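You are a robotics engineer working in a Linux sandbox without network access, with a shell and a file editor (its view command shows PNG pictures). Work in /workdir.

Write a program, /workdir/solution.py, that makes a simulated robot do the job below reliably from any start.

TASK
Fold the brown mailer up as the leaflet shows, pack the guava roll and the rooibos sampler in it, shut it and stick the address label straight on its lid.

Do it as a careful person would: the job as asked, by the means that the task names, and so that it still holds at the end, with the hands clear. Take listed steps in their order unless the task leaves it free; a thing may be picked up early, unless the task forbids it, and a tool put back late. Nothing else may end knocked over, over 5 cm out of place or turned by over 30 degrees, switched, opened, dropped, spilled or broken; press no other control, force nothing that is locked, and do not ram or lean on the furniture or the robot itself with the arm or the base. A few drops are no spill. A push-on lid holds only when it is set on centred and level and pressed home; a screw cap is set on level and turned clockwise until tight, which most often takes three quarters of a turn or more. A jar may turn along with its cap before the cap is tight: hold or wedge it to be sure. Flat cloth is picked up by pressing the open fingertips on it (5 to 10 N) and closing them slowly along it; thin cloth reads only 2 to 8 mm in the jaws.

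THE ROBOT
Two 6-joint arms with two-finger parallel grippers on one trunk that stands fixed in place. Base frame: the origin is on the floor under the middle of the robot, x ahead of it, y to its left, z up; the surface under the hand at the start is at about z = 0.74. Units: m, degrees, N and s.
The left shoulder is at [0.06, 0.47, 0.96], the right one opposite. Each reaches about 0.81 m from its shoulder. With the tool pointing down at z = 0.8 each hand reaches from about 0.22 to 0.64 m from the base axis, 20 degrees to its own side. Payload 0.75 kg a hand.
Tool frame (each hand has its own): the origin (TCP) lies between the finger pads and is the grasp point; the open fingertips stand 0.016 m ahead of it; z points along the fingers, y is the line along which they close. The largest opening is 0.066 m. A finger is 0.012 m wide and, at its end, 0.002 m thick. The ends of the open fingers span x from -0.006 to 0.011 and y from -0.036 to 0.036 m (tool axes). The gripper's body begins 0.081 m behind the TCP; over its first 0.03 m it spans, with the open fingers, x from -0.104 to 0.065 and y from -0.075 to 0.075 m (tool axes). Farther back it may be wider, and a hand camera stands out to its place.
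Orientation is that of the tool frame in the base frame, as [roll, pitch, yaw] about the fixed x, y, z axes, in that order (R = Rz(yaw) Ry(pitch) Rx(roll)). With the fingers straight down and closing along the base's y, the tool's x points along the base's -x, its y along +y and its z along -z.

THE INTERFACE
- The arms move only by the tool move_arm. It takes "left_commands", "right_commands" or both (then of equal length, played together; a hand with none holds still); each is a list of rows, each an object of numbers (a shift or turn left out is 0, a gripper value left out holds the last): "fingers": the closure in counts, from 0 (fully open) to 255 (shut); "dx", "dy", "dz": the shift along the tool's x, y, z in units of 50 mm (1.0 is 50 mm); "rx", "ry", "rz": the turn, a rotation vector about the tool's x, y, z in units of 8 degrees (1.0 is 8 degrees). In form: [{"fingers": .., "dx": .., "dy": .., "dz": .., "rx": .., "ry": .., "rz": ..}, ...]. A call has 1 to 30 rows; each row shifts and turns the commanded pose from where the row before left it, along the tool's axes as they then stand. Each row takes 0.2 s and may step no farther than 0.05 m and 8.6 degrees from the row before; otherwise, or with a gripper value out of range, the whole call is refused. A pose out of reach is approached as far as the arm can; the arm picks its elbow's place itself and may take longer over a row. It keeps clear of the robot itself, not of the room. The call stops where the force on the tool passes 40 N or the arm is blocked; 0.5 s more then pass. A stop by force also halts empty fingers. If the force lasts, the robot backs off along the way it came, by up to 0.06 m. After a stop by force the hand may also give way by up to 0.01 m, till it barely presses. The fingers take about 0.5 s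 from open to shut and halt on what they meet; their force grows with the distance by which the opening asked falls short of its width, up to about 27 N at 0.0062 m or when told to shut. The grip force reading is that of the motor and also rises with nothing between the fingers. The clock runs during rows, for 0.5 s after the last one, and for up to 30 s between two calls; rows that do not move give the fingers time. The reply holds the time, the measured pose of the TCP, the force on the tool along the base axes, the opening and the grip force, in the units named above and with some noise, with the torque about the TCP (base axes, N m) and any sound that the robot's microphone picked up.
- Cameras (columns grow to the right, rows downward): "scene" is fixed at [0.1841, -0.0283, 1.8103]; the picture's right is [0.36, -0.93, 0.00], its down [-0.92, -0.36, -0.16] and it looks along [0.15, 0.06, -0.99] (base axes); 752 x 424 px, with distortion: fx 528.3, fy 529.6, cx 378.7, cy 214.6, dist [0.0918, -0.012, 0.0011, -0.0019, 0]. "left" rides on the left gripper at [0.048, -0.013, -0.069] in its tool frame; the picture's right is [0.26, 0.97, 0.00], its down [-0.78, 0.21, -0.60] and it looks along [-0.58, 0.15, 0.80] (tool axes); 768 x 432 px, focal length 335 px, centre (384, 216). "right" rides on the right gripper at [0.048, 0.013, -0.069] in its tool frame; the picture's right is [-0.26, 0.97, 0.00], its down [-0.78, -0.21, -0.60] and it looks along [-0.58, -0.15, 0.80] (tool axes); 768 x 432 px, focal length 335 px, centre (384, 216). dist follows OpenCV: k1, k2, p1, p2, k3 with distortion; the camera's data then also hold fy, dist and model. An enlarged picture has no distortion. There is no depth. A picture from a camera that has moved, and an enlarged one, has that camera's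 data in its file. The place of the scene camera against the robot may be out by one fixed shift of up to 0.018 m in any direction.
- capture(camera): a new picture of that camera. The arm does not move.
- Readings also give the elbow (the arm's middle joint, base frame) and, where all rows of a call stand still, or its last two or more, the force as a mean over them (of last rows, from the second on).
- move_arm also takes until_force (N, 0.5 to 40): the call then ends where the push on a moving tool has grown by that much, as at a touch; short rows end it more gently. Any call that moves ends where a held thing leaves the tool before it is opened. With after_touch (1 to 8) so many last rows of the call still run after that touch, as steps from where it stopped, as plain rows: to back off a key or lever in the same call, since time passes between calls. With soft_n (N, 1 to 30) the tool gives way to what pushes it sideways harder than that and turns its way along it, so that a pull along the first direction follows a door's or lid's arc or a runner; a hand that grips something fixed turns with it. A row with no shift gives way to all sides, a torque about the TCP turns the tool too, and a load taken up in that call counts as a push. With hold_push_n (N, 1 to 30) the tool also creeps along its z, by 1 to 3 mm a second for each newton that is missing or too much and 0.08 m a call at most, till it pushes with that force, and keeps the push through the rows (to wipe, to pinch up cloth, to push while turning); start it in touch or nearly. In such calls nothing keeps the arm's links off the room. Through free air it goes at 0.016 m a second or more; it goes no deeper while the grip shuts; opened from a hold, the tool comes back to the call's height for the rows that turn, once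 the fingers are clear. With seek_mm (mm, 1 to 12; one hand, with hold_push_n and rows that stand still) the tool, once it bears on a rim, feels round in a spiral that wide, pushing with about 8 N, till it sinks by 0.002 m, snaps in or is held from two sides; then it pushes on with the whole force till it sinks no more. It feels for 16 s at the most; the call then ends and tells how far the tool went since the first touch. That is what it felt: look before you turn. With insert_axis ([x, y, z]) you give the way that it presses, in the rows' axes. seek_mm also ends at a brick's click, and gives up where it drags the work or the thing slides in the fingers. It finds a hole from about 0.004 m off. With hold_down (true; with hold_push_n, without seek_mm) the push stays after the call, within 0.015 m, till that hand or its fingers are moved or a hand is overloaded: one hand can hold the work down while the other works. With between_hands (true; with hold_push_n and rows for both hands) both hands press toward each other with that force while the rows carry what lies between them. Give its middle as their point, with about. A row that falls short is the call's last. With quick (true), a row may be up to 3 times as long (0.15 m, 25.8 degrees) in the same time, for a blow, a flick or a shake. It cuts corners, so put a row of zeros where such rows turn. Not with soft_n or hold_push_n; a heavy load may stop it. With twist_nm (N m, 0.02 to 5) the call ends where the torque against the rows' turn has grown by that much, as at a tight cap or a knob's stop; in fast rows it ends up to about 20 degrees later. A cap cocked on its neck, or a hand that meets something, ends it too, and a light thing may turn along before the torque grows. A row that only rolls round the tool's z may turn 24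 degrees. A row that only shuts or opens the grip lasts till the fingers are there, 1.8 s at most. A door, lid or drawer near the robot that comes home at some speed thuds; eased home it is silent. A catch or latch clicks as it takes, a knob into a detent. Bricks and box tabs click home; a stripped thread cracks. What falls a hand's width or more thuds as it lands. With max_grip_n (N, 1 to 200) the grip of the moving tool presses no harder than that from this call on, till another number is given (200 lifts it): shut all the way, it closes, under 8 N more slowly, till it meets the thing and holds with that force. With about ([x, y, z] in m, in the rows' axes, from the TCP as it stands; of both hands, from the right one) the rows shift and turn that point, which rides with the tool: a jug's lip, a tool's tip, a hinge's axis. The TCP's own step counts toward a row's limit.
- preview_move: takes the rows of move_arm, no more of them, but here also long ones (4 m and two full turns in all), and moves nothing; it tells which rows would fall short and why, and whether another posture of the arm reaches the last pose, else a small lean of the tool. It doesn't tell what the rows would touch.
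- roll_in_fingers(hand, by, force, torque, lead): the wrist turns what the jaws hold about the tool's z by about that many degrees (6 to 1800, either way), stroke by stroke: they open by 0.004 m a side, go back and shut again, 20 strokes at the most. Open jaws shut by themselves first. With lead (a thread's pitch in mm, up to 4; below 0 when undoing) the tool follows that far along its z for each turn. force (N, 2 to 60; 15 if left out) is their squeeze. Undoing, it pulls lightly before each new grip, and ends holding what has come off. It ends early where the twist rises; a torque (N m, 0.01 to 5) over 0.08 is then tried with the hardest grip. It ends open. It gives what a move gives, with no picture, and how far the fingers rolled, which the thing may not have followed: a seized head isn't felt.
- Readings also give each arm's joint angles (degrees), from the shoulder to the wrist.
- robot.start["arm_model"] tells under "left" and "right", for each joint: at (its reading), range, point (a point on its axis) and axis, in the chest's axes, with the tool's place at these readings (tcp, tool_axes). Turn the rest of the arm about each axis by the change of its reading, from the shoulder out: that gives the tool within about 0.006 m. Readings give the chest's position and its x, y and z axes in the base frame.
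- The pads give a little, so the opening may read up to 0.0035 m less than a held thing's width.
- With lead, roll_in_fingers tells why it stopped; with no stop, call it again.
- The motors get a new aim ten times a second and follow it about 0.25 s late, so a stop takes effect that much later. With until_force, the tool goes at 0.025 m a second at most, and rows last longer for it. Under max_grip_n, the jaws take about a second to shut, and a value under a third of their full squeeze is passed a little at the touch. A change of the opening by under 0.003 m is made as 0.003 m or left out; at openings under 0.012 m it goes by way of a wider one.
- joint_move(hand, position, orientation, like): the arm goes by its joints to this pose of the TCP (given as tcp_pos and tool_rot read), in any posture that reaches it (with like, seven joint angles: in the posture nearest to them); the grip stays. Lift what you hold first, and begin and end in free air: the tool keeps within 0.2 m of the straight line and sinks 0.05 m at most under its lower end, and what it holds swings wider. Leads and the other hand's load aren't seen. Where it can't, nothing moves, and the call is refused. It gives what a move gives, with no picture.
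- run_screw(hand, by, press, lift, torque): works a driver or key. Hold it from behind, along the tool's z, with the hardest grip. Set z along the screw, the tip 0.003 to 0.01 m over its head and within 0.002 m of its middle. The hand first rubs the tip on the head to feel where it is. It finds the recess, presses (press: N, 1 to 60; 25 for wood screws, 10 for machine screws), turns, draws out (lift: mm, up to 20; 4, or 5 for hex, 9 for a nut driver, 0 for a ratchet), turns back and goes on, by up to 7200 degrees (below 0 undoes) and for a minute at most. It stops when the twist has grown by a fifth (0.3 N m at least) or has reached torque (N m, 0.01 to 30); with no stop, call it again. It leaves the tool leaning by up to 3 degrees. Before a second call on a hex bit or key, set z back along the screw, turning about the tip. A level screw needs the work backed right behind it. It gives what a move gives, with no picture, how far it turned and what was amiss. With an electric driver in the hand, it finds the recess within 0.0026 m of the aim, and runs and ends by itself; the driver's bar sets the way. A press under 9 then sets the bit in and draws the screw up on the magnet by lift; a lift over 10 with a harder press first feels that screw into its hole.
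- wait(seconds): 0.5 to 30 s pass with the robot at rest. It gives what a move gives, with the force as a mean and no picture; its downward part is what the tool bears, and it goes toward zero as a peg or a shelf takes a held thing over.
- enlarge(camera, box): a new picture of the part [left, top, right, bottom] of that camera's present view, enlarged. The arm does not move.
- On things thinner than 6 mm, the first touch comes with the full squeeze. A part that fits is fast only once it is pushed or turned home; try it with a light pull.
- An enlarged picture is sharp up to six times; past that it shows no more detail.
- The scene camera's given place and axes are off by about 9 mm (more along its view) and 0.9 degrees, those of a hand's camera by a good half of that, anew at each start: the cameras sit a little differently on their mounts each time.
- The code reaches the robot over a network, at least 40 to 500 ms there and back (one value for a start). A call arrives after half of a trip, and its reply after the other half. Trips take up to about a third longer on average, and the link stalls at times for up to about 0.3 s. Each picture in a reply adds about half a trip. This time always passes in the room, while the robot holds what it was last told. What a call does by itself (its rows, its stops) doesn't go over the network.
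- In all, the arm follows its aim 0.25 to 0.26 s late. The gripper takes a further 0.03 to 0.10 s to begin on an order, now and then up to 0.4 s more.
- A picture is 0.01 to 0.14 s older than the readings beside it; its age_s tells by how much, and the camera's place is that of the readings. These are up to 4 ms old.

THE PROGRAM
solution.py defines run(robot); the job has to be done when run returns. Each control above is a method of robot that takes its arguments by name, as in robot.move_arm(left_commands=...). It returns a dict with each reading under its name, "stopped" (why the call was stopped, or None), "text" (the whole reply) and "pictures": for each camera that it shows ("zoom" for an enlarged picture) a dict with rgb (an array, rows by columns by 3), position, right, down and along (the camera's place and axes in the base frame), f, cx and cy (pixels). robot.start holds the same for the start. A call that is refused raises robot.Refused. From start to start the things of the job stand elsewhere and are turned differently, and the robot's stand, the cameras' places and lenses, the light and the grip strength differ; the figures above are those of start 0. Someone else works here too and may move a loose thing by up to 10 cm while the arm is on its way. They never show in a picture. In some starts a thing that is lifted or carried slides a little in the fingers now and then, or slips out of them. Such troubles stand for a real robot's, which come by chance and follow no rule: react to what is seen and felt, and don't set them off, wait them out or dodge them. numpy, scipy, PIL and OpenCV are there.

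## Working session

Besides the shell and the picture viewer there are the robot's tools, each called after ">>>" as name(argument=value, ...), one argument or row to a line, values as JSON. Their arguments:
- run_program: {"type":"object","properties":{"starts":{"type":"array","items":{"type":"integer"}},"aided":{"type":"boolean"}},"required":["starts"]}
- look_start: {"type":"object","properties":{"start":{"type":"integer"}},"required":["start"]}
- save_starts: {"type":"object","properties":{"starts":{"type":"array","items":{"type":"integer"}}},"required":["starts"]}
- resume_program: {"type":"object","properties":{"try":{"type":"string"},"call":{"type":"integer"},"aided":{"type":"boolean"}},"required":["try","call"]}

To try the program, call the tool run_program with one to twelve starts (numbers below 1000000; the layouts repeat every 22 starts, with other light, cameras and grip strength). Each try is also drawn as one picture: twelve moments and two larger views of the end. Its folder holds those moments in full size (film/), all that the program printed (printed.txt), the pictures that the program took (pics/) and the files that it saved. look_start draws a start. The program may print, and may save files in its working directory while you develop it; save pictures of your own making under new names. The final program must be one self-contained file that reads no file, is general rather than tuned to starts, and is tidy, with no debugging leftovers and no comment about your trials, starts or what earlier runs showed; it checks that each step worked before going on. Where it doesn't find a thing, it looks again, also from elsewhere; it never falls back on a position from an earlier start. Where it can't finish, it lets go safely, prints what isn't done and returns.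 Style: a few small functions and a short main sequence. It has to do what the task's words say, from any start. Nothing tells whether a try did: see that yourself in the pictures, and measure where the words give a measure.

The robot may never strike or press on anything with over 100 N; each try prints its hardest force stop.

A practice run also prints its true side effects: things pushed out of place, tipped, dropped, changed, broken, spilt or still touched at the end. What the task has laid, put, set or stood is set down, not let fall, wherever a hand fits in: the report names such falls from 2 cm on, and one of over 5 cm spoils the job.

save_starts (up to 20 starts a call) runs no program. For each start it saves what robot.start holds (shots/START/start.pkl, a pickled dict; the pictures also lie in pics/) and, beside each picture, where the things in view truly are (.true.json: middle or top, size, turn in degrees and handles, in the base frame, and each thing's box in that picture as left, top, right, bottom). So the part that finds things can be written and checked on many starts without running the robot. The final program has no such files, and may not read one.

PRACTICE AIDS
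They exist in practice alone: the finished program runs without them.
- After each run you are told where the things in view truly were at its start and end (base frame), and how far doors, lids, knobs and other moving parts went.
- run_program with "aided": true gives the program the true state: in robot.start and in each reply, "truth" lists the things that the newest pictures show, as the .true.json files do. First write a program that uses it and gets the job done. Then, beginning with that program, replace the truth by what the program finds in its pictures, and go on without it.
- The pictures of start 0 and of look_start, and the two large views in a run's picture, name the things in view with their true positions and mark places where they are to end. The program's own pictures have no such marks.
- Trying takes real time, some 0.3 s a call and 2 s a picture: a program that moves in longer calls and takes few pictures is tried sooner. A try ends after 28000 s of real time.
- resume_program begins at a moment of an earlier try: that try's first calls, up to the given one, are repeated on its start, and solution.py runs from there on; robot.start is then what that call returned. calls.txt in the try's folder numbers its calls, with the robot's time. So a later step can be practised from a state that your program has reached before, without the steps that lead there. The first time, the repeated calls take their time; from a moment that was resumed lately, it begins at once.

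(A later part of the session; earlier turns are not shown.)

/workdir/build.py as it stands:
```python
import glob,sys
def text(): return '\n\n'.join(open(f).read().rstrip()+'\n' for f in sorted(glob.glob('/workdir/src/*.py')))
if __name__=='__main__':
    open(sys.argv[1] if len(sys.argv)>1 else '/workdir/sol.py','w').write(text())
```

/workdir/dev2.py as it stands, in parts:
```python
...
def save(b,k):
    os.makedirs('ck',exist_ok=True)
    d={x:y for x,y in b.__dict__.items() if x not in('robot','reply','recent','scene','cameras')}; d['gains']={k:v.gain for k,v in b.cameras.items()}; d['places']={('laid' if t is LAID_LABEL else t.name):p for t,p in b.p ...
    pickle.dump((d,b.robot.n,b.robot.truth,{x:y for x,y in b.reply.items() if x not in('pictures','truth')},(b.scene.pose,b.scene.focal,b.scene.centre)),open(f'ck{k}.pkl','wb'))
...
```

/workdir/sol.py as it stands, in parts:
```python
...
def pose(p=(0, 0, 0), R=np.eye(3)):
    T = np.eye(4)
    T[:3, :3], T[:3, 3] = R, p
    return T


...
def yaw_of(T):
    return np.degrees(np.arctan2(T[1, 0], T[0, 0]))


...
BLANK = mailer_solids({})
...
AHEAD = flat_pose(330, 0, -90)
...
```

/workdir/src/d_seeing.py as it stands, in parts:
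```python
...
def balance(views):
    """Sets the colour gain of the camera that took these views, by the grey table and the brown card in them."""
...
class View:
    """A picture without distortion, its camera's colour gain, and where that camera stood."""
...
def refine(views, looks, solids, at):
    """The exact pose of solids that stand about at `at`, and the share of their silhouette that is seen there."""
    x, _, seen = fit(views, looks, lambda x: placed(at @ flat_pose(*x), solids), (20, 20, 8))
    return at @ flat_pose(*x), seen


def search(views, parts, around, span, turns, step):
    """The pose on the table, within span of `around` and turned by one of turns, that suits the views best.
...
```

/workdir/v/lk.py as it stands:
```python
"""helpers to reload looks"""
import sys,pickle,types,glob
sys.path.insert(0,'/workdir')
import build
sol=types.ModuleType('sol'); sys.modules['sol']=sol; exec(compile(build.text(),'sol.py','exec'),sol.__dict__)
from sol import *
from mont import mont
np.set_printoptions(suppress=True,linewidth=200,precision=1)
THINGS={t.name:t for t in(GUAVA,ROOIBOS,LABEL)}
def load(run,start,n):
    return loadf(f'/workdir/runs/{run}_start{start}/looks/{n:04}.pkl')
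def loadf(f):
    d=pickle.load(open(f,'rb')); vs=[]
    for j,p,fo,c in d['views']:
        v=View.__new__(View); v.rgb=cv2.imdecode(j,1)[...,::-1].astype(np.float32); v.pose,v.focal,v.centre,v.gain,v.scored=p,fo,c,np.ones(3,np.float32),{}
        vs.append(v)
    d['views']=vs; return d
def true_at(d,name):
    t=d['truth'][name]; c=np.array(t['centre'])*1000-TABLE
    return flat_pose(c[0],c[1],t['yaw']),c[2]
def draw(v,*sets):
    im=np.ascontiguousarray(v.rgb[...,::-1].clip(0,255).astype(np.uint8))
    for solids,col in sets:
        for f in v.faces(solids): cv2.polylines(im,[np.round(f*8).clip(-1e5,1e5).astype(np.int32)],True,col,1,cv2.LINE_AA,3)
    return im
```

View /workdir/v/a.png

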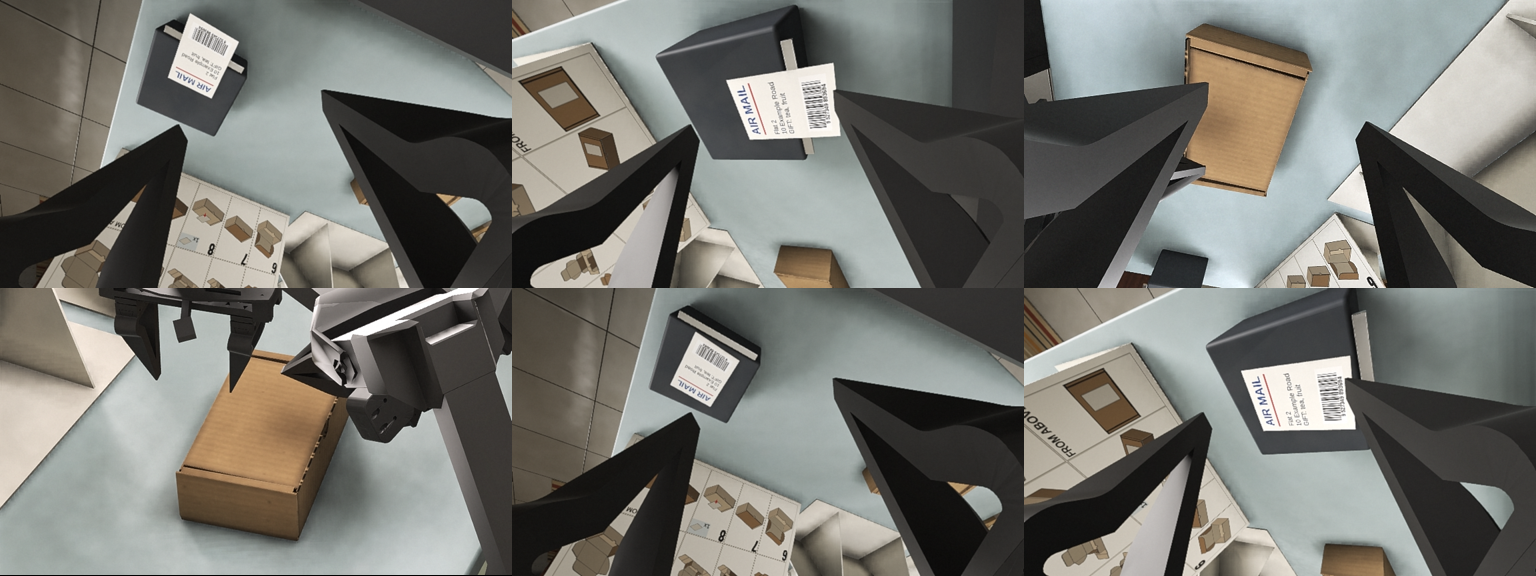

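View /workdir/v/b.png

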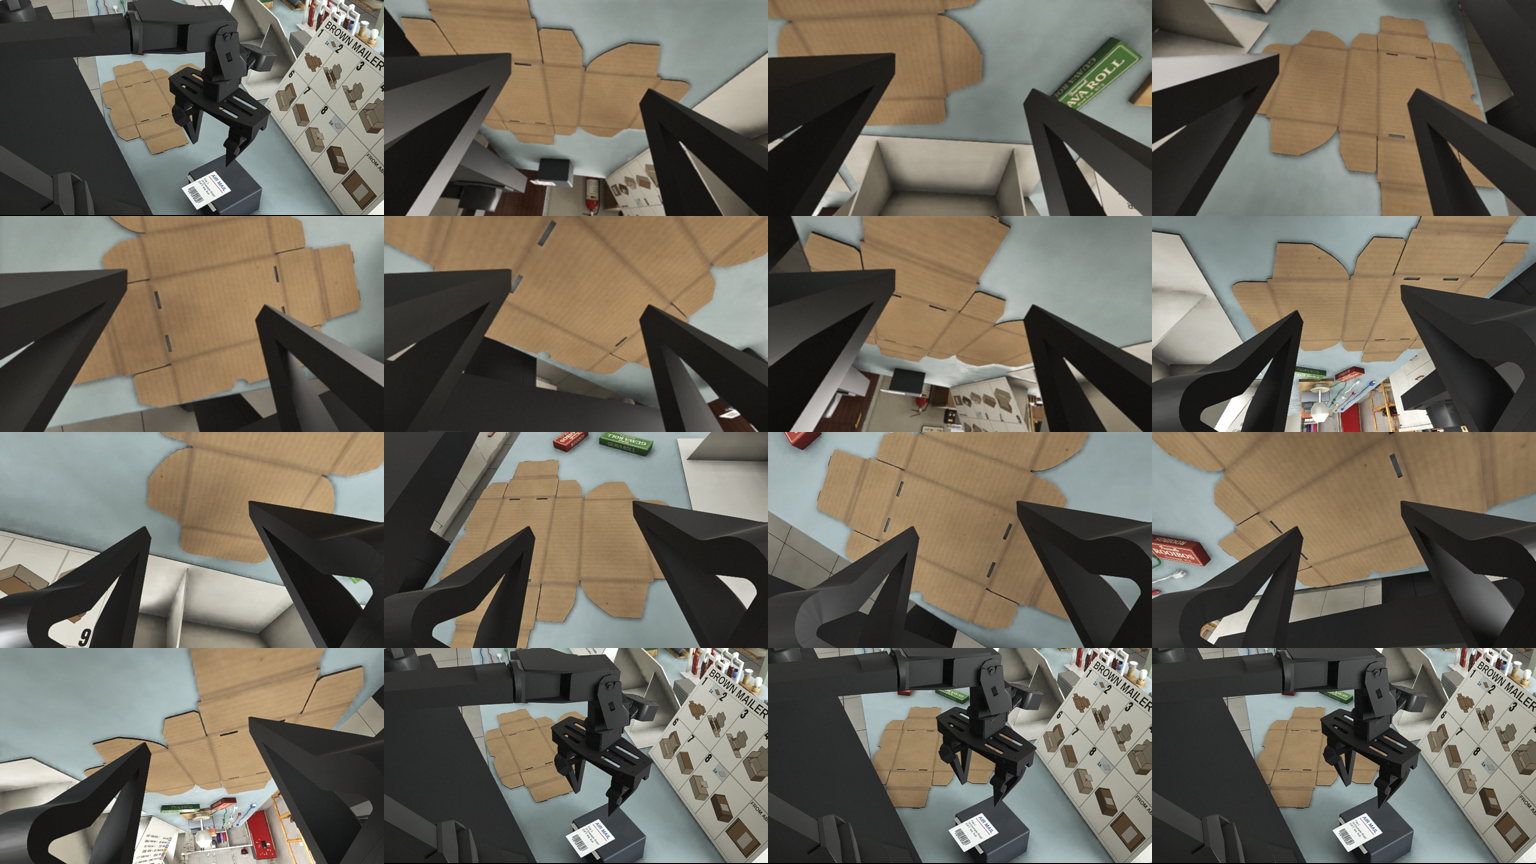

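```bash
cd /workdir/v && cat >> lk.py <<'E'
import json
from PIL import Image
def pic(f,gain=None):
    j=json.load(open(f[:-4]+'.json')); j['rgb']=np.array(Image.open(f).convert('RGB')); return View(j,np.ones(3,np.float32) if gain is None else gain)
E
cat > t_347.py <<'E'
from lk import *
D='/workdir/runs/099_start347/pics/'
for k in ('002','037','077','095','098','133','178'):
    v=pic(D+k+'_zoom.png'); balance([v])
    at = search([v], [(card_looks, BLANK)], AHEAD, (150, 250), range(-70, 71, 4), 10)
    at, seen = refine([v], card_looks, BLANK, at); print(k,at[:2,3],yaw_of(at).round(1),round(seen,2),v.gain,v.pose[:3,3])
E
python t_347.py; cat ../src/b_arms.py; sed -n 1,75p ../src/g_folding.py
cat > ../solution.py <<'E'
def run(robot):
    print({k: v for k, v in robot.start.items() if k.startswith('right') or k == 'stopped'})
    r = robot.capture(camera='right')
    print([t for t in r.get('truth', []) if t['name'] == 'address label'])
E
```

```text
002 [322.2 -24.9] -118.7 0.54 [1.2 1.1 1.1] [  66.4 -828.9  694.7]
037 [322.2 -24.9] -118.7 0.53 [1.2 1.1 1.1] [  66.4 -828.9  694.7]
077 [322.2 -25. ] -118.5 0.51 [1.2 1.1 1.1] [  66.4 -828.9  694.7]
095 [328.   17.9] -94.0 0.48 [1.2 1.1 1.1] [  66.4 -828.9  694.7]
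098 [329.7  36.7] -95.4 0.54 [1.2 1.1 1.1] [  66.4 -828.9  694.7]
133 [329.7  36.7] -95.4 0.53 [1.2 1.1 1.1] [  66.4 -828.9  694.7]
178 [329.8  37. ] -95.4 0.53 [1.2 1.1 1.1] [  66.4 -828.9  694.7]
# ---------------------------------------------------------------- arms

OPEN = 66.0
BODY_FRONT = 190  # x of the edge of the plate that the arms stand on
JOINT_RANGE = np.array([[-173, -102, 20, -173, -103, -173], [173, 68, 176, 173, 124, 173]])
STIFFNESS = vec(160, 250, 350, 68, 50, 10) * 1000 * np.pi / 180  # N mm a degree


class Arm:
    """Kinematics of one arm, and how its true pose differs from its readings."""

    def __init__(self, side):
        self.side = side
        self.name = "left" if side == LEFT else "right"
        self.shoulder = vec(60, -470 * side, 220)
        self.joint_errors = np.zeros((3, 6))
        self.base = np.eye(4)
        self.mount = self.told_mount = self.tip_rays = None
        self.command = self.goal = None
        self.sense = np.zeros(6)
        self.gap = OPEN

    def chain(self, q):
        """A point on each joint, the joints' axes, and the TCP's pose."""
        R = spin(Z * self.side * q[0])
        axes = [Z * self.side, R[:, 1], R[:, 1]]
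        R = R @ spin(Y * q[1])
        elbow = self.shoulder + R @ vec(59.55, 0, 300)
        R = R @ spin(Y * (q[2] - 90)) @ spin(X * self.side * q[3])
        wrist = elbow + R[:, 0] * 300
        axes += [R[:, 0] * self.side, R[:, 1]]
        R = R @ spin(Y * q[4]) @ spin(X * self.side * q[5])
        axes.append(R[:, 0] * self.side)
        tcp = pose(wrist + R[:, 0] * 199.7, R @ spin(Y * 90))
        return np.array([self.shoulder] * 2 + [elbow] * 2 + [wrist] * 2), np.array(axes), tcp

    def solve(self, T):
        """Joint angles, elbow up, for a pose of the TCP."""
        upper, crank = np.hypot(300, 59.55), np.arctan2(59.55, 300)
        w = T[:3, 3] - T[:3, 2] * 199.7 - self.shoulder
        span = min(np.linalg.norm(w), upper + 299.9)
        azimuth, rise = np.arctan2(w[1], w[0]), np.arcsin(w[2] / span)
        first = rise + np.arccos((upper ** 2 + span ** 2 - 300 ** 2) / (2 * upper * span))
        second = rise - np.arccos((300 ** 2 + span ** 2 - upper ** 2) / (600 * span))
        out = heading(np.degrees(azimuth))
        forearm, across = out * np.cos(second) + Z * np.sin(second), np.cross(Z, out)
        z, y = T[:3, 2], T[:3, 1]
        bend_axis = unit(np.cross(forearm, z))
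        q = np.degrees([azimuth, np.pi / 2 - first - crank, first - second + crank,
                        np.arctan2(z @ across, -z @ np.cross(forearm, across)), np.arccos(z @ forearm),
                        np.arctan2(np.cross(bend_axis, y) @ z, bend_axis @ y)])
        return q * [self.side, 1, 1, self.side, 1, self.side]

    def reading_errors(self, q):
        return np.sum(self.joint_errors * [np.ones(6), sin(2 * q), cos(2 * q)], 0)

    def readings_at(self, T):
        q = self.solve(inverse(self.base) @ T)
        return q - self.reading_errors(q - self.joint_errors[0])

    def joints_for(self, T):
        """The readings at which the TCP truly has this pose; at arm's length the hand leans back to get there."""
        tip = carry(T, TIP)
        axis = unit(np.cross(self.shoulder + 200 * Z - tip, T[:3, 2]))
        for lean in np.arange(0, 25, 0.2):
            q = self.readings_at(turned_about(tip, axis * lean) @ T)
            if q[1] < 65 and q[2] > 37:
                break
        if np.any(q < JOINT_RANGE[0]) or np.any(q > JOINT_RANGE[1]):
            raise Trouble(f"a pose is out of the {self.name} arm's reach")
        return q

    def true_pose(self, q):
        return self.base @ self.chain(q + self.reading_errors(q))[2]

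    def weight_torques(self, q):
        points, axes, tcp = self.chain(q)
        shoulder, elbow, wrist = points[::2]
        masses = [(0.79, (shoulder + elbow) / 2), (0.32, elbow + 0.35 * (wrist - elbow)),
                  (0.41, elbow + 0.83 * (wrist - elbow)), (0.115, wrist + 47 * tcp[:3, 2]),
                  (0.6, wrist + 110 * tcp[:3, 2] - 25 * tcp[:3, 0])]
        return [sum(np.cross(c - points[j], -Z * 0.00981 * m) @ axes[j] for m, c in masses[j - 1:]) for j in (1, 3)]

    def command_for(self, q, before, push):
        """The pose to command so that, despite friction and sag, the joints get to q and exert the push."""
        self.sense = np.clip(self.sense + (q - before) / 0.15, -1, 1)
        lead = np.zeros(6)
        if push is not None:
            points, axes, tcp = self.chain(q)
            lead = np.cross(axes, tcp[:3, 3] + 15 * tcp[:3, 2] - points) @ push / STIFFNESS
            if push[2]:
                self.sense = vec(0, np.sign(lead[1]), 0, 0, 0, 0)
        shoulder, roll = self.weight_torques(q)
        lead += vec(0, 0.72 - 0.18 * shoulder, -0.23 * (self.side == RIGHT), 1.5 * roll, 0, 0)
        lead += vec(0.18, 0.47 + 0.095 * shoulder, 0.47, 0.2, 0.28, 0.2) * self.sense
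        return self.chain(q + lead)[2]


def row_between(A, B):
    step = inverse(A) @ B
    values = np.r_[step[:3, 3] / 50, spin_of(step[:3, :3]) / 8]
    return dict(zip(("dx", "dy", "dz", "rx", "ry", "rz"), map(float, values)))


def counts(gap):
    return int(round(np.clip(255 * (1 - gap / OPEN), 0, 255)))


class Rig:
    """Both arms, moved along true poses of their TCPs."""

    def __init__(self, robot):
        self.robot = robot
        self.reply = robot.start
        self.clicks = 0
        self.arms = {side: Arm(side) for side in (LEFT, RIGHT)}
        for side in self.arms:
            self.rebase(side)

    def read(self, side, what):
        return np.array(self.reply[f"{self.arms[side].name}_{what}"])

    def read_pose(self, side):
        R = Rotation.from_euler("xyz", self.read(side, "tool_rot"), degrees=True).as_matrix()
        return pose(self.read(side, "tcp_pos") * 1000 - TABLE, R)

    def joints(self, side):
        return self.read(side, "joint angles")[[0, 1, 3, 4, 5, 6]]

    def where(self, side):
        arm, q = self.arms[side], self.joints(side)
        return pose(self.read_pose(side)[:3, 3] - arm.chain(q)[2][:3, 3]) @ arm.true_pose(q)

    def opening(self, side):
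        return 1000 * float(self.read(side, "opening"))

    def rebase(self, side):
        self.arms[side].command, self.arms[side].goal = self.read_pose(side), self.where(side)

    def track(self, ways, stride, swing):
        """Cuts each hand's waypoints (pose, or pose and gap) into equally many short steps."""
        tracks = {side: [(self.arms[side].goal, self.arms[side].gap)] for side in ways}
        for i in range(max(map(len, ways.values()))):
            legs = {}
            for side, way in ways.items():
                end = way[min(i, len(way) - 1)]
                legs[side] = tracks[side][-1] + (end if isinstance(end, tuple) else (end, tracks[side][-1][1]))
            n = max(steps_between(A, B, stride, swing) for A, _, B, _ in legs.values())
            for side, (A, a, B, b) in legs.items():
                tracks[side] += [(between(A, B, k / n), a + (b - a) * k / n) for k in range(1, n + 1)]
        return tracks

    def move(self, ways, stride=30, swing=7, push=None, rest=0, **options):
        """Moves the hands named in ways through their waypoints; push is a force to exert, or one for each hand."""
        tracks = self.track(ways, stride, swing)
        pushes = push if isinstance(push, dict) else dict.fromkeys(ways, push)
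        joints = {side: [self.arms[side].joints_for(T) for T, _ in tracks[side]] for side in ways}
        if any(np.abs(np.diff(q, axis=0)).max() > 60 for q in joints.values()):
            raise Trouble("a wrist would have to swing round on the way")
        rows = {side: [] for side in ways}
        for i in range(1, len(next(iter(tracks.values())))):
            aims = {side: self.arms[side].command_for(q[i], q[i - 1], pushes[side]) for side, q in joints.items()}
            n = max(steps_between(self.arms[side].command, aims[side], 49, 8.5) for side in ways)
            for side in ways:
                arm = self.arms[side]
                poses = [between(arm.command, aims[side], k / n) for k in range(n + 1)]
                rows[side] += [row_between(A, B) for A, B in zip(poses, poses[1:])]
                rows[side][-n]["fingers"] = counts(tracks[side][i][1])
                arm.command, (arm.goal, arm.gap) = aims[side], tracks[side][i]
        self.play({side: rows[side] + [{}] * rest for side in ways}, **options)

    def swing(self, ends):
        """Takes hands to these poses through free air, with each joint turning evenly."""
        ways = {}
        for side, end in ends.items():
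            arm = self.arms[side]
            T, gap = end if isinstance(end, tuple) else (end, arm.gap)
            ways[side] = arm.joints_for(arm.goal), arm.joints_for(T), gap
        n = int(max(np.max(np.abs(b - a) / [4, 4, 4, 6, 6, 7]) for a, b, _ in ways.values())) + 1
        self.move({side: [(self.arms[side].true_pose(q), gap) for q in np.linspace(a, b, n + 1)[1:]]
                   for side, (a, b, gap) in ways.items()}, stride=60, swing=12)
        for side in ends:
            self.settle(side, 4.5)

    def settle(self, side, tolerance=0):
        """Notes, in free air, how far the hand has come to rest off its goal, so that later moves make up for it."""
        arm = self.arms[side]
        aim = arm.true_pose(arm.joints_for(arm.goal))
        miss = apart(aim, self.where(side))
        if miss > tolerance:
            arm.command = between(aim, self.where(side), max(0.7, 1 - 3 / miss)) @ inverse(aim) @ arm.command

    def play(self, rows, **options):
        for k in range(0, len(next(iter(rows.values()))), 30):
            batch = {self.arms[side].name + "_commands": rows[side][k:k + 30] for side in rows}
            self.reply = self.robot.move_arm(**batch, **options)
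            self.clicks += "click" in self.reply["text"]
            if self.reply["stopped"]:
                for side in SIDES:
                    self.rebase(side)
                raise (Slip if "left the tool" in self.reply["stopped"] else Stop)(self.reply["stopped"])

    def jaws(self, side, gap, **options):
        self.arms[side].gap = gap
        self.play({side: [{"fingers": counts(gap)}]}, **options)

    def wait(self, seconds):
        self.reply = self.robot.wait(seconds=seconds)
# ---------------------------------------------------------------- folding the tray
# For each stage: the mailer's x, the y within the arms' reach, and the room (u, u, v, v) that it and the hands need.

FLAT_STAGE = (320, -60, 70, [(-220, 235, -60, 60), (-145, 145, -118, 118), (-200, 135, 160, 210)])
SIDE_STAGE = {LEFT: (422, -60, 70, [(-250, 222, -60, 80), (-145, 145, -118, 60)]),
              RIGHT: (395, -40, 110, [(-100, 275, -80, 100)])}
PACKING_STAGE = (395, -35, 70, [(-140, 215, -60, 130), (-185, 255, 20, 90)])
FRONT_WALL, BACK_WALL, LEFT_WING = ("wall", FRONT), ("wall", BACK), ("wing", LEFT)


def any_angle(panel):
    return [{panel: angle} for angle in range(0, 121, 8)]


def arc(crease, out, angle, radius, under=0):
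    """The point on, or so far under, a panel that lay flat along `out` and is raised by the angle."""
    return vec(*crease) + (out * cos(angle) + Z * sin(angle)) * radius + (out * sin(angle) - Z * cos(angle)) * under


def drag(b, goal, spots, lean):
    """Drags the mailer to that pose, with a fingertip of each hand on its spot."""
    hands = {s: AHEAD[:3, :3] @ inward(s, 10, lean) for s in SIDES}

    def on_spot(s, at, height=1):
        return tip_at(carry(at, spots[s] + height * Z), hands[s])

    b.swing({s: (on_spot(s, b.box, 110), 0) for s in SIDES})
    pushes = {s: b.press(s, spots[s], b.box[:3, :3].T @ hands[s], 12) for s in SIDES}
    b.move({s: [on_spot(s, between(b.box, goal, k / 4)) for k in (1, 2, 3, 4)] for s in SIDES}, push=pushes, stride=10)
    for _ in range(2):
        lag = {s: (carry(goal, spots[s]) - carry(b.where(s), TIP)) * (X + Y) for s in SIDES}
        b.move({s: [pose(lag[s]) @ b.arms[s].goal] for s in SIDES}, push=pushes, stride=4)
    b.move({s: [pose(3 * Z) @ b.where(s), pose(90 * Z) @ b.where(s)] for s in SIDES})
    b.box = goal
    b.stand_by(*SIDES)


def square_up(b):
    goal = b.clear_place(*FLAT_STAGE)
    for _ in range(3):
        _, b.box = b.spot_blank()
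        if apart(b.box, goal) < 14:
            return
        skew = wrap(yaw_of(b.box) + 90)
        drag(b, goal, {s: vec(s * 116, 84 if s * skew < 10 else 15, 3) for s in SIDES}, 16)
    raise Trouble("the mailer does not come along")


def wing_grip(wall, lid, wing, slant, out=25):
    """The left hand pinching the left wing, with back wall and lid at these slopes and the wing at this angle."""
    along, face = vec(0, cos(lid), sin(lid)), vec(0, -sin(lid), cos(lid))
    outward = face * sin(wing) - X * cos(wing)
    point = arc((-82.3, 56.6, 1.5), Y, wall, 59) + 70 * along + out * outward
    return tip_at(point, tool_axes(-outward * cos(slant) - along * sin(slant), along))


def raised_grip(wall, out=25):
    """The grip on the wing while the back wall is raised, with the wing bent to keep the hand clear."""
    stages = np.array([(12, 12, 38, 3), (30, 27, 27, 10), (60, 56, 6, 14), (75, 71, -4, 14), (120, 116, -4, 14),
                       (137, 131, -8, 14), (152, 144, -8, 14)])
    return wing_grip(*(np.interp(wall, stages[:, 0], column) for column in stages.T), out)


def upright_grip(out):
    return wing_grip(86, 86, 6, 14, out)


def at_wing_edge(angle, radius, R):
    return tip_at(arc((-82.3, 182, 1.5), -X, angle, radius), R, OPEN, -X)


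def rub_wing_up(b):
    def at(angle, radius):
        tilt = min(2 + 0.6 * angle, 28)
        return pose(-3 * Y) @ at_wing_edge(angle, radius, spin(X * (16 - 0.6 * tilt)) @ stacked_jaws(0, tilt, -Y))
```

>>> resume_program(
  try="099_start342",
  call=531,
  aided=true,
)

```text
start 342: the program ran to its end; ended at 1009 s after 1 calls; force stops 0; side effects: parcel label is still touched; picture: runs/100_start342/film.png
truly, at the start (base frame, m): brown mailer middle [0.319, -0.14, 0.741], turned -121.0 degrees; guava roll middle [0.534, 0.146, 0.748], turned -96.0 degrees; brown mailer inside top [0.323, -0.142, 0.743], turned -121.0 degrees; rooibos sampler middle [0.353, 0.22, 0.749], turned -41.0 degrees; address label middle [0.295, -0.448, 0.815], turned -99.0 degrees; label feeder middle [0.336, -0.454, 0.777], turned -99.0 degrees; brown mailer right lid wing middle [0.414, -0.317, 0.741], turned to 0.0 degrees (shut 90.0, open 0.0); mailer leaflet middle [0.678, -0.385, 0.873], turned -103.0 degrees; brown mailer left front ear middle [0.305, 0.001, 0.741], turned to -0.0 degrees (shut 90.0, open 0.0); brown mailer tuck flap middle [0.535, -0.268, 0.741], turned to -0.0 degrees (shut 90.0, open 0.0); brown mailer lid middle [0.466, -0.227, 0.741], turned to -0.0 degrees (shut 90.0, open 0.0); brown mailer right back ear middle [0.334, -0.282, 0.741], turned to 0.0 degrees (shut 90.0, open 0.0); brown mailer left outer wall middle [0.382, -0.035, 0.741], turned to -0.0 degrees (shut 90.0, open 0.0); brown mailer left wall top middle [0.398, -0.006, 0.741], turned to 0.0 degrees (shut 90.0, open 0.0); brown mailer left inner wall middle [0.415, 0.022, 0.741], turned to 0.0 degrees (shut 90.0, open 0.0); brown mailer front wall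 middle [0.245, -0.097, 0.741], turned to 0.0 degrees (shut 90.0, open 0.0)
truly, at the end (base frame, m): brown mailer middle [0.422, 0.018, 0.741], turned -91.0 degrees; guava roll middle [0.431, 0.022, 0.751], turned -91.0 degrees; brown mailer inside top [0.426, 0.018, 0.743], turned -91.0 degrees; rooibos sampler middle [0.433, 0.018, 0.769], turned -89.0 degrees; address label middle [0.298, -0.448, 0.824], turned -99.0 degrees; label feeder middle [0.336, -0.454, 0.777], turned -99.0 degrees; brown mailer left wall top middle [0.424, 0.108, 0.801], turned to 86.4 degrees (shut 90.0, open 0.0); brown mailer left front ear middle [0.392, 0.109, 0.77], turned to 89.5 degrees (shut 90.0, open 0.0); brown mailer left outer wall middle [0.424, 0.112, 0.771], turned to 89.5 degrees (shut 90.0, open 0.0); brown mailer left inner wall middle [0.424, 0.105, 0.772], turned to 92.9 degrees (shut 90.0, open 0.0); white plug middle [0.383, 0.426, 0.746], turned 169.0 degrees; brown mailer left back ear middle [0.455, 0.108, 0.769], turned to 89.5 degrees (shut 90.0, open 0.0); blue plug middle [0.32, 0.467, 0.746], turned 169.0 degrees; brown mailer lid middle [0.423, 0.018, 0.798], turned to 91.1 degrees (shut 90.0, open 0.0); brown mailer front wall middle [0.365, 0.019, 0.771], turned to 89.1 degrees (shut 90.0, open 0.0); brown mailer tuck flap middle [0.368, 0.019, 0.77], turned to 88.5 degrees (shut 90.0, open 0.0)
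truly, parts that move: brown mailer right lid wing turns from 90 (shut) to 0 (open) degrees: 0 at the start, -2.1 to 172 on the way, 103.2 at the end; brown mailer left front ear turns from 90 (shut) to 0 (open) degrees: -0 at the start, -17.3 to 151.7 on the way, 89.5 at the end; brown mailer tuck flap turns from 90 (shut) to 0 (open) degrees: -0 at the start, -0 to 141.9 on the way, 88.5 at the end; brown mailer lid turns from 90 (shut) to 0 (open) degrees: -0 at the start, -1.6 to 91.1 on the way, 91.1 at the end; brown mailer right back ear turns from 90 (shut) to 0 (open) degrees: 0 at the start, -7.6 to 156.5 on the way, 89.5 at the end; brown mailer left outer wall turns from 90 (shut) to 0 (open) degrees: -0 at the start, -0 to 90.4 on the way, 89.5 at the end; brown mailer left wall top turns from 90 (shut) to 0 (open) degrees: 0 at the start, 0 to 89.5 on the way, 86.4 at the end; brown mailer left inner wall turns from 90 (shut) to 0 (open) degrees: 0 at the start, 0 to 110.5 on the way, 92.9 at the end
{'stopped': None, 'right_tcp_pos': [0.2925, -0.4353, 0.8489], 'right_tool_rot': [-159.5, -1.1, -94.3], 'right_wrist_force': [-0.1, 0.6, -9.3], 'right_torque': [0.13, -0.26, 0.11], 'right_opening': 0.066, 'right_gripper_force': 0.1, 'right_joint angles': [15.0, -16.0, 0.0, 155.7, -20.4, 22.5, -53.3], 'right_elbow': [0.0361, -0.4772, 1.2649], "right joints allow a turn about the tool's z of": [230.0, -120.0]}
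[{'name': 'address label', 'centre': [0.298, -0.448, 0.824], 'size': [0.06, 0.082, 0.0], 'yaw': -99.0, 'tilt': 0, 'foot_top_z': [0.815, 0.834]}]
```

>>> resume_program(
  try="099_start342",
  call=532,
  aided=true,
)

```text
start 342: the program ran to its end; ended at 1013 s after 1 calls; force stops 0; side effects: none; picture: runs/101_start342/film.png
truly, at the start (base frame, m): brown mailer middle [0.319, -0.14, 0.741], turned -121.0 degrees; guava roll middle [0.534, 0.146, 0.748], turned -96.0 degrees; brown mailer inside top [0.323, -0.142, 0.743], turned -121.0 degrees; rooibos sampler middle [0.353, 0.22, 0.749], turned -41.0 degrees; address label middle [0.295, -0.448, 0.815], turned -99.0 degrees; label feeder middle [0.336, -0.454, 0.777], turned -99.0 degrees; brown mailer right lid wing middle [0.414, -0.317, 0.741], turned to 0.0 degrees (shut 90.0, open 0.0); mailer leaflet middle [0.678, -0.385, 0.873], turned -103.0 degrees; brown mailer left front ear middle [0.305, 0.001, 0.741], turned to -0.0 degrees (shut 90.0, open 0.0); brown mailer tuck flap middle [0.535, -0.268, 0.741], turned to -0.0 degrees (shut 90.0, open 0.0); brown mailer lid middle [0.466, -0.227, 0.741], turned to -0.0 degrees (shut 90.0, open 0.0); brown mailer right back ear middle [0.334, -0.282, 0.741], turned to 0.0 degrees (shut 90.0, open 0.0); brown mailer left outer wall middle [0.382, -0.035, 0.741], turned to -0.0 degrees (shut 90.0, open 0.0); brown mailer left wall top middle [0.398, -0.006, 0.741], turned to 0.0 degrees (shut 90.0, open 0.0); brown mailer left inner wall middle [0.415, 0.022, 0.741], turned to 0.0 degrees (shut 90.0, open 0.0); brown mailer front wall middle [0.245, -0.097, 0.741], turned to 0.0 degrees (shut 90.0, open 0.0)
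truly, at the end (base frame, m): address label middle [0.333, -0.454, 0.816], turned -105.0 degrees; label feeder middle [0.336, -0.454, 0.777], turned -99.0 degrees; brown mailer left wall top middle [0.424, 0.108, 0.801], turned to 86.4 degrees (shut 90.0, open 0.0); brown mailer left outer wall middle [0.424, 0.112, 0.771], turned to 89.5 degrees (shut 90.0, open 0.0); white plug middle [0.383, 0.426, 0.746], turned 169.0 degrees; brown mailer left lid wing middle [0.424, 0.095, 0.777], turned to 103.2 degrees (shut 90.0, open 0.0); blue plug middle [0.32, 0.467, 0.746], turned 169.0 degrees; brown mailer lid middle [0.423, 0.018, 0.798], turned to 91.1 degrees (shut 90.0, open 0.0); brown mailer front wall middle [0.365, 0.019, 0.771], turned to 89.1 degrees (shut 90.0, open 0.0); brown mailer tuck flap middle [0.368, 0.019, 0.77], turned to 88.5 degrees (shut 90.0, open 0.0); brown mailer back wall middle [0.478, 0.017, 0.771], turned to 91.3 degrees (shut 90.0, open 0.0); brown mailer right wall top middle [0.421, -0.072, 0.8], turned to 93.6 degrees (shut 90.0, open 0.0); brown mailer right inner wall middle [0.421, -0.068, 0.771], turned to 85.7 degrees (shut 90.0, open 0.0); brown mailer right outer wall middle [0.421, -0.075, 0.771], turned to 89.6 degrees (shut 90.0, open 0.0); mailer leaflet middle [0.678, -0.385, 0.873], turned -103.0 degrees; dryer leaflet middle [0.736, 0.061, 0.873], turned 79.0 degrees
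truly, parts that move: brown mailer right lid wing turns from 90 (shut) to 0 (open) degrees: 0 at the start, 0 to 0 on the way, 0 at the end; brown mailer left front ear turns from 90 (shut) to 0 (open) degrees: -0 at the start, -0 to -0 on the way, -0 at the end; brown mailer tuck flap turns from 90 (shut) to 0 (open) degrees: -0 at the start, -0 to 88.5 on the way, 88.5 at the end; brown mailer lid turns from 90 (shut) to 0 (open) degrees: -0 at the start, -0 to 91.1 on the way, 91.1 at the end; brown mailer right back ear turns from 90 (shut) to 0 (open) degrees: 0 at the start, 0 to 0 on the way, 0 at the end; brown mailer left outer wall turns from 90 (shut) to 0 (open) degrees: -0 at the start, -0 to 89.5 on the way, 89.5 at the end; brown mailer left wall top turns from 90 (shut) to 0 (open) degrees: 0 at the start, 0 to 86.4 on the way, 86.4 at the end; brown mailer left inner wall turns from 90 (shut) to 0 (open) degrees: 0 at the start, 0 to 0 on the way, 0 at the end
{'stopped': None, 'right_tcp_pos': [0.2712, -0.4291, 0.8411], 'right_tool_rot': [-158.9, -0.6, -93.9], 'right_wrist_force': [6.7, -0.7, -1.4], 'right_torque': [0.22, -0.18, 0.04], 'right_opening': 0.0132, 'right_gripper_force': 0.1, 'right_joint angles': [18.9, -18.3, 0.0, 160.1, -25.0, 20.6, -45.4], 'right_elbow': [0.0241, -0.4822, 1.2639], "right joints allow a turn about the tool's z of": [220.0, -60.0]}
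[{'name': 'address label', 'centre': [0.333, -0.454, 0.816], 'size': [0.06, 0.082, 0.0], 'yaw': -105.0, 'tilt': 1, 'foot_top_z': [0.815, 0.816]}]
```

>>> resume_program(
  try="099_start342",
  call=534,
  aided=true,
)

```text
start 342: the program ran to its end; ended at 1016 s after 1 calls; force stops 0; side effects: none; picture: runs/102_start342/film.png
truly, at the start (base frame, m): brown mailer middle [0.319, -0.14, 0.741], turned -121.0 degrees; guava roll middle [0.534, 0.146, 0.748], turned -96.0 degrees; brown mailer inside top [0.323, -0.142, 0.743], turned -121.0 degrees; rooibos sampler middle [0.353, 0.22, 0.749], turned -41.0 degrees; address label middle [0.295, -0.448, 0.815], turned -99.0 degrees; label feeder middle [0.336, -0.454, 0.777], turned -99.0 degrees; brown mailer right lid wing middle [0.414, -0.317, 0.741], turned to 0.0 degrees (shut 90.0, open 0.0); mailer leaflet middle [0.678, -0.385, 0.873], turned -103.0 degrees; brown mailer left front ear middle [0.305, 0.001, 0.741], turned to -0.0 degrees (shut 90.0, open 0.0); brown mailer tuck flap middle [0.535, -0.268, 0.741], turned to -0.0 degrees (shut 90.0, open 0.0); brown mailer lid middle [0.466, -0.227, 0.741], turned to -0.0 degrees (shut 90.0, open 0.0); brown mailer right back ear middle [0.334, -0.282, 0.741], turned to 0.0 degrees (shut 90.0, open 0.0); brown mailer left outer wall middle [0.382, -0.035, 0.741], turned to -0.0 degrees (shut 90.0, open 0.0); brown mailer left wall top middle [0.398, -0.006, 0.741], turned to 0.0 degrees (shut 90.0, open 0.0); brown mailer left inner wall middle [0.415, 0.022, 0.741], turned to 0.0 degrees (shut 90.0, open 0.0); brown mailer front wall middle [0.245, -0.097, 0.741], turned to 0.0 degrees (shut 90.0, open 0.0)
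truly, at the end (base frame, m): address label middle [0.333, -0.454, 0.816], turned -105.0 degrees; label feeder middle [0.336, -0.454, 0.777], turned -99.0 degrees; brown mailer left wall top middle [0.424, 0.108, 0.801], turned to 86.4 degrees (shut 90.0, open 0.0); brown mailer left outer wall middle [0.424, 0.112, 0.771], turned to 89.5 degrees (shut 90.0, open 0.0); white plug middle [0.383, 0.426, 0.746], turned 169.0 degrees; brown mailer left lid wing middle [0.424, 0.095, 0.777], turned to 103.2 degrees (shut 90.0, open 0.0); blue plug middle [0.32, 0.467, 0.746], turned 169.0 degrees; brown mailer lid middle [0.423, 0.018, 0.798], turned to 91.1 degrees (shut 90.0, open 0.0); brown mailer front wall middle [0.365, 0.019, 0.771], turned to 89.1 degrees (shut 90.0, open 0.0); brown mailer tuck flap middle [0.368, 0.019, 0.77], turned to 88.5 degrees (shut 90.0, open 0.0); brown mailer back wall middle [0.478, 0.017, 0.771], turned to 91.3 degrees (shut 90.0, open 0.0); brown mailer right wall top middle [0.421, -0.072, 0.8], turned to 93.6 degrees (shut 90.0, open 0.0); brown mailer right inner wall middle [0.421, -0.068, 0.771], turned to 85.7 degrees (shut 90.0, open 0.0); brown mailer right outer wall middle [0.421, -0.075, 0.771], turned to 89.6 degrees (shut 90.0, open 0.0); mailer leaflet middle [0.678, -0.385, 0.873], turned -103.0 degrees; dryer leaflet middle [0.736, 0.061, 0.873], turned 79.0 degrees
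truly, parts that move: brown mailer right lid wing turns from 90 (shut) to 0 (open) degrees: 0 at the start, 0 to 0 on the way, 0 at the end; brown mailer left front ear turns from 90 (shut) to 0 (open) degrees: -0 at the start, -0 to -0 on the way, -0 at the end; brown mailer tuck flap turns from 90 (shut) to 0 (open) degrees: -0 at the start, -0 to 88.5 on the way, 88.5 at the end; brown mailer lid turns from 90 (shut) to 0 (open) degrees: -0 at the start, -0 to 91.1 on the way, 91.1 at the end; brown mailer right back ear turns from 90 (shut) to 0 (open) degrees: 0 at the start, 0 to 0 on the way, 0 at the end; brown mailer left outer wall turns from 90 (shut) to 0 (open) degrees: -0 at the start, -0 to 89.5 on the way, 89.5 at the end; brown mailer left wall top turns from 90 (shut) to 0 (open) degrees: 0 at the start, 0 to 86.4 on the way, 86.4 at the end; brown mailer left inner wall turns from 90 (shut) to 0 (open) degrees: 0 at the start, 0 to 0 on the way, 0 at the end
{'stopped': None, 'right_tcp_pos': [0.2738, -0.4339, 0.8709], 'right_tool_rot': [-159.5, -1.3, -94.3], 'right_wrist_force': [1.0, 0.9, -9.5], 'right_torque': [0.1, -0.29, 0.12], 'right_opening': 0.0, 'right_gripper_force': 19.7, 'right_joint angles': [17.5, -25.0, 0.0, 156.5, -17.0, 30.9, -55.1], 'right_elbow': [-0.0089, -0.4922, 1.2569], "right joints allow a turn about the tool's z of": [230.0, -120.0]}
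[{'name': 'address label', 'centre': [0.333, -0.454, 0.816], 'size': [0.06, 0.082, 0.0], 'yaw': -105.0, 'tilt': 1, 'foot_top_z': [0.815, 0.816]}]
```

>>> resume_program(
  try="099_start342",
  call=535,
  aided=true,
)

```text
start 342: the program ran to its end; ended at 1019 s after 1 calls; force stops 0; side effects: none; picture: runs/103_start342/film.png
truly, at the start (base frame, m): brown mailer middle [0.319, -0.14, 0.741], turned -121.0 degrees; guava roll middle [0.534, 0.146, 0.748], turned -96.0 degrees; brown mailer inside top [0.323, -0.142, 0.743], turned -121.0 degrees; rooibos sampler middle [0.353, 0.22, 0.749], turned -41.0 degrees; address label middle [0.295, -0.448, 0.815], turned -99.0 degrees; label feeder middle [0.336, -0.454, 0.777], turned -99.0 degrees; brown mailer right lid wing middle [0.414, -0.317, 0.741], turned to 0.0 degrees (shut 90.0, open 0.0); mailer leaflet middle [0.678, -0.385, 0.873], turned -103.0 degrees; brown mailer left front ear middle [0.305, 0.001, 0.741], turned to -0.0 degrees (shut 90.0, open 0.0); brown mailer tuck flap middle [0.535, -0.268, 0.741], turned to -0.0 degrees (shut 90.0, open 0.0); brown mailer lid middle [0.466, -0.227, 0.741], turned to -0.0 degrees (shut 90.0, open 0.0); brown mailer right back ear middle [0.334, -0.282, 0.741], turned to 0.0 degrees (shut 90.0, open 0.0); brown mailer left outer wall middle [0.382, -0.035, 0.741], turned to -0.0 degrees (shut 90.0, open 0.0); brown mailer left wall top middle [0.398, -0.006, 0.741], turned to 0.0 degrees (shut 90.0, open 0.0); brown mailer left inner wall middle [0.415, 0.022, 0.741], turned to 0.0 degrees (shut 90.0, open 0.0); brown mailer front wall middle [0.245, -0.097, 0.741], turned to 0.0 degrees (shut 90.0, open 0.0)
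truly, at the end (base frame, m): address label middle [0.333, -0.454, 0.816], turned -105.0 degrees; label feeder middle [0.336, -0.454, 0.777], turned -99.0 degrees; brown mailer left wall top middle [0.424, 0.108, 0.801], turned to 86.4 degrees (shut 90.0, open 0.0); brown mailer left outer wall middle [0.424, 0.112, 0.771], turned to 89.5 degrees (shut 90.0, open 0.0); white plug middle [0.383, 0.426, 0.746], turned 169.0 degrees; brown mailer left lid wing middle [0.424, 0.095, 0.777], turned to 103.2 degrees (shut 90.0, open 0.0); blue plug middle [0.32, 0.467, 0.746], turned 169.0 degrees; brown mailer lid middle [0.423, 0.018, 0.798], turned to 91.1 degrees (shut 90.0, open 0.0); brown mailer front wall middle [0.365, 0.019, 0.771], turned to 89.1 degrees (shut 90.0, open 0.0); brown mailer tuck flap middle [0.368, 0.019, 0.77], turned to 88.5 degrees (shut 90.0, open 0.0); brown mailer back wall middle [0.478, 0.017, 0.771], turned to 91.3 degrees (shut 90.0, open 0.0); brown mailer right wall top middle [0.421, -0.072, 0.8], turned to 93.6 degrees (shut 90.0, open 0.0); brown mailer right inner wall middle [0.421, -0.068, 0.771], turned to 85.7 degrees (shut 90.0, open 0.0); mailer leaflet middle [0.678, -0.385, 0.873], turned -103.0 degrees; dryer leaflet middle [0.736, 0.061, 0.873], turned 79.0 degrees
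truly, parts that move: brown mailer right lid wing turns from 90 (shut) to 0 (open) degrees: 0 at the start, 0 to 0 on the way, 0 at the end; brown mailer left front ear turns from 90 (shut) to 0 (open) degrees: -0 at the start, -0 to -0 on the way, -0 at the end; brown mailer tuck flap turns from 90 (shut) to 0 (open) degrees: -0 at the start, -0 to 88.5 on the way, 88.5 at the end; brown mailer lid turns from 90 (shut) to 0 (open) degrees: -0 at the start, -0 to 91.1 on the way, 91.1 at the end; brown mailer right back ear turns from 90 (shut) to 0 (open) degrees: 0 at the start, 0 to 0 on the way, 0 at the end; brown mailer left outer wall turns from 90 (shut) to 0 (open) degrees: -0 at the start, -0 to 89.5 on the way, 89.5 at the end; brown mailer left wall top turns from 90 (shut) to 0 (open) degrees: 0 at the start, 0 to 86.4 on the way, 86.4 at the end; brown mailer left inner wall turns from 90 (shut) to 0 (open) degrees: 0 at the start, 0 to 0 on the way, 0 at the end
{'stopped': None, 'right_tcp_pos': [0.2971, -0.4408, 0.9191], 'right_tool_rot': [-159.3, -2.0, -95.0], 'right_wrist_force': [1.2, 1.2, -8.3], 'right_torque': [0.04, -0.31, 0.09], 'right_opening': 0.0, 'right_gripper_force': 19.7, 'right_joint angles': [14.0, -28.1, 0.0, 147.4, -12.6, 42.4, -63.4], 'right_elbow': [-0.0259, -0.4922, 1.2529], "right joints allow a turn about the tool's z of": [230.0, -110.0]}
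[{'name': 'address label', 'centre': [0.333, -0.454, 0.816], 'size': [0.06, 0.082, 0.0], 'yaw': -105.0, 'tilt': 1, 'foot_top_z': [0.815, 0.816]}]
```

```bash
cd /workdir && python build.py solution.py; python -c "
from PIL import Image
import glob
im=Image.new('RGB',(1536,864))
for i,r in enumerate((100,101,102,103)): im.paste(Image.open(sorted(glob.glob(f'runs/{r}_start342/pics/*right.png'))[-1]).convert('RGB'),(768*(i%2),432*(i//2)))
im.save('v/a.png')
"
```

```text
(no output)
```

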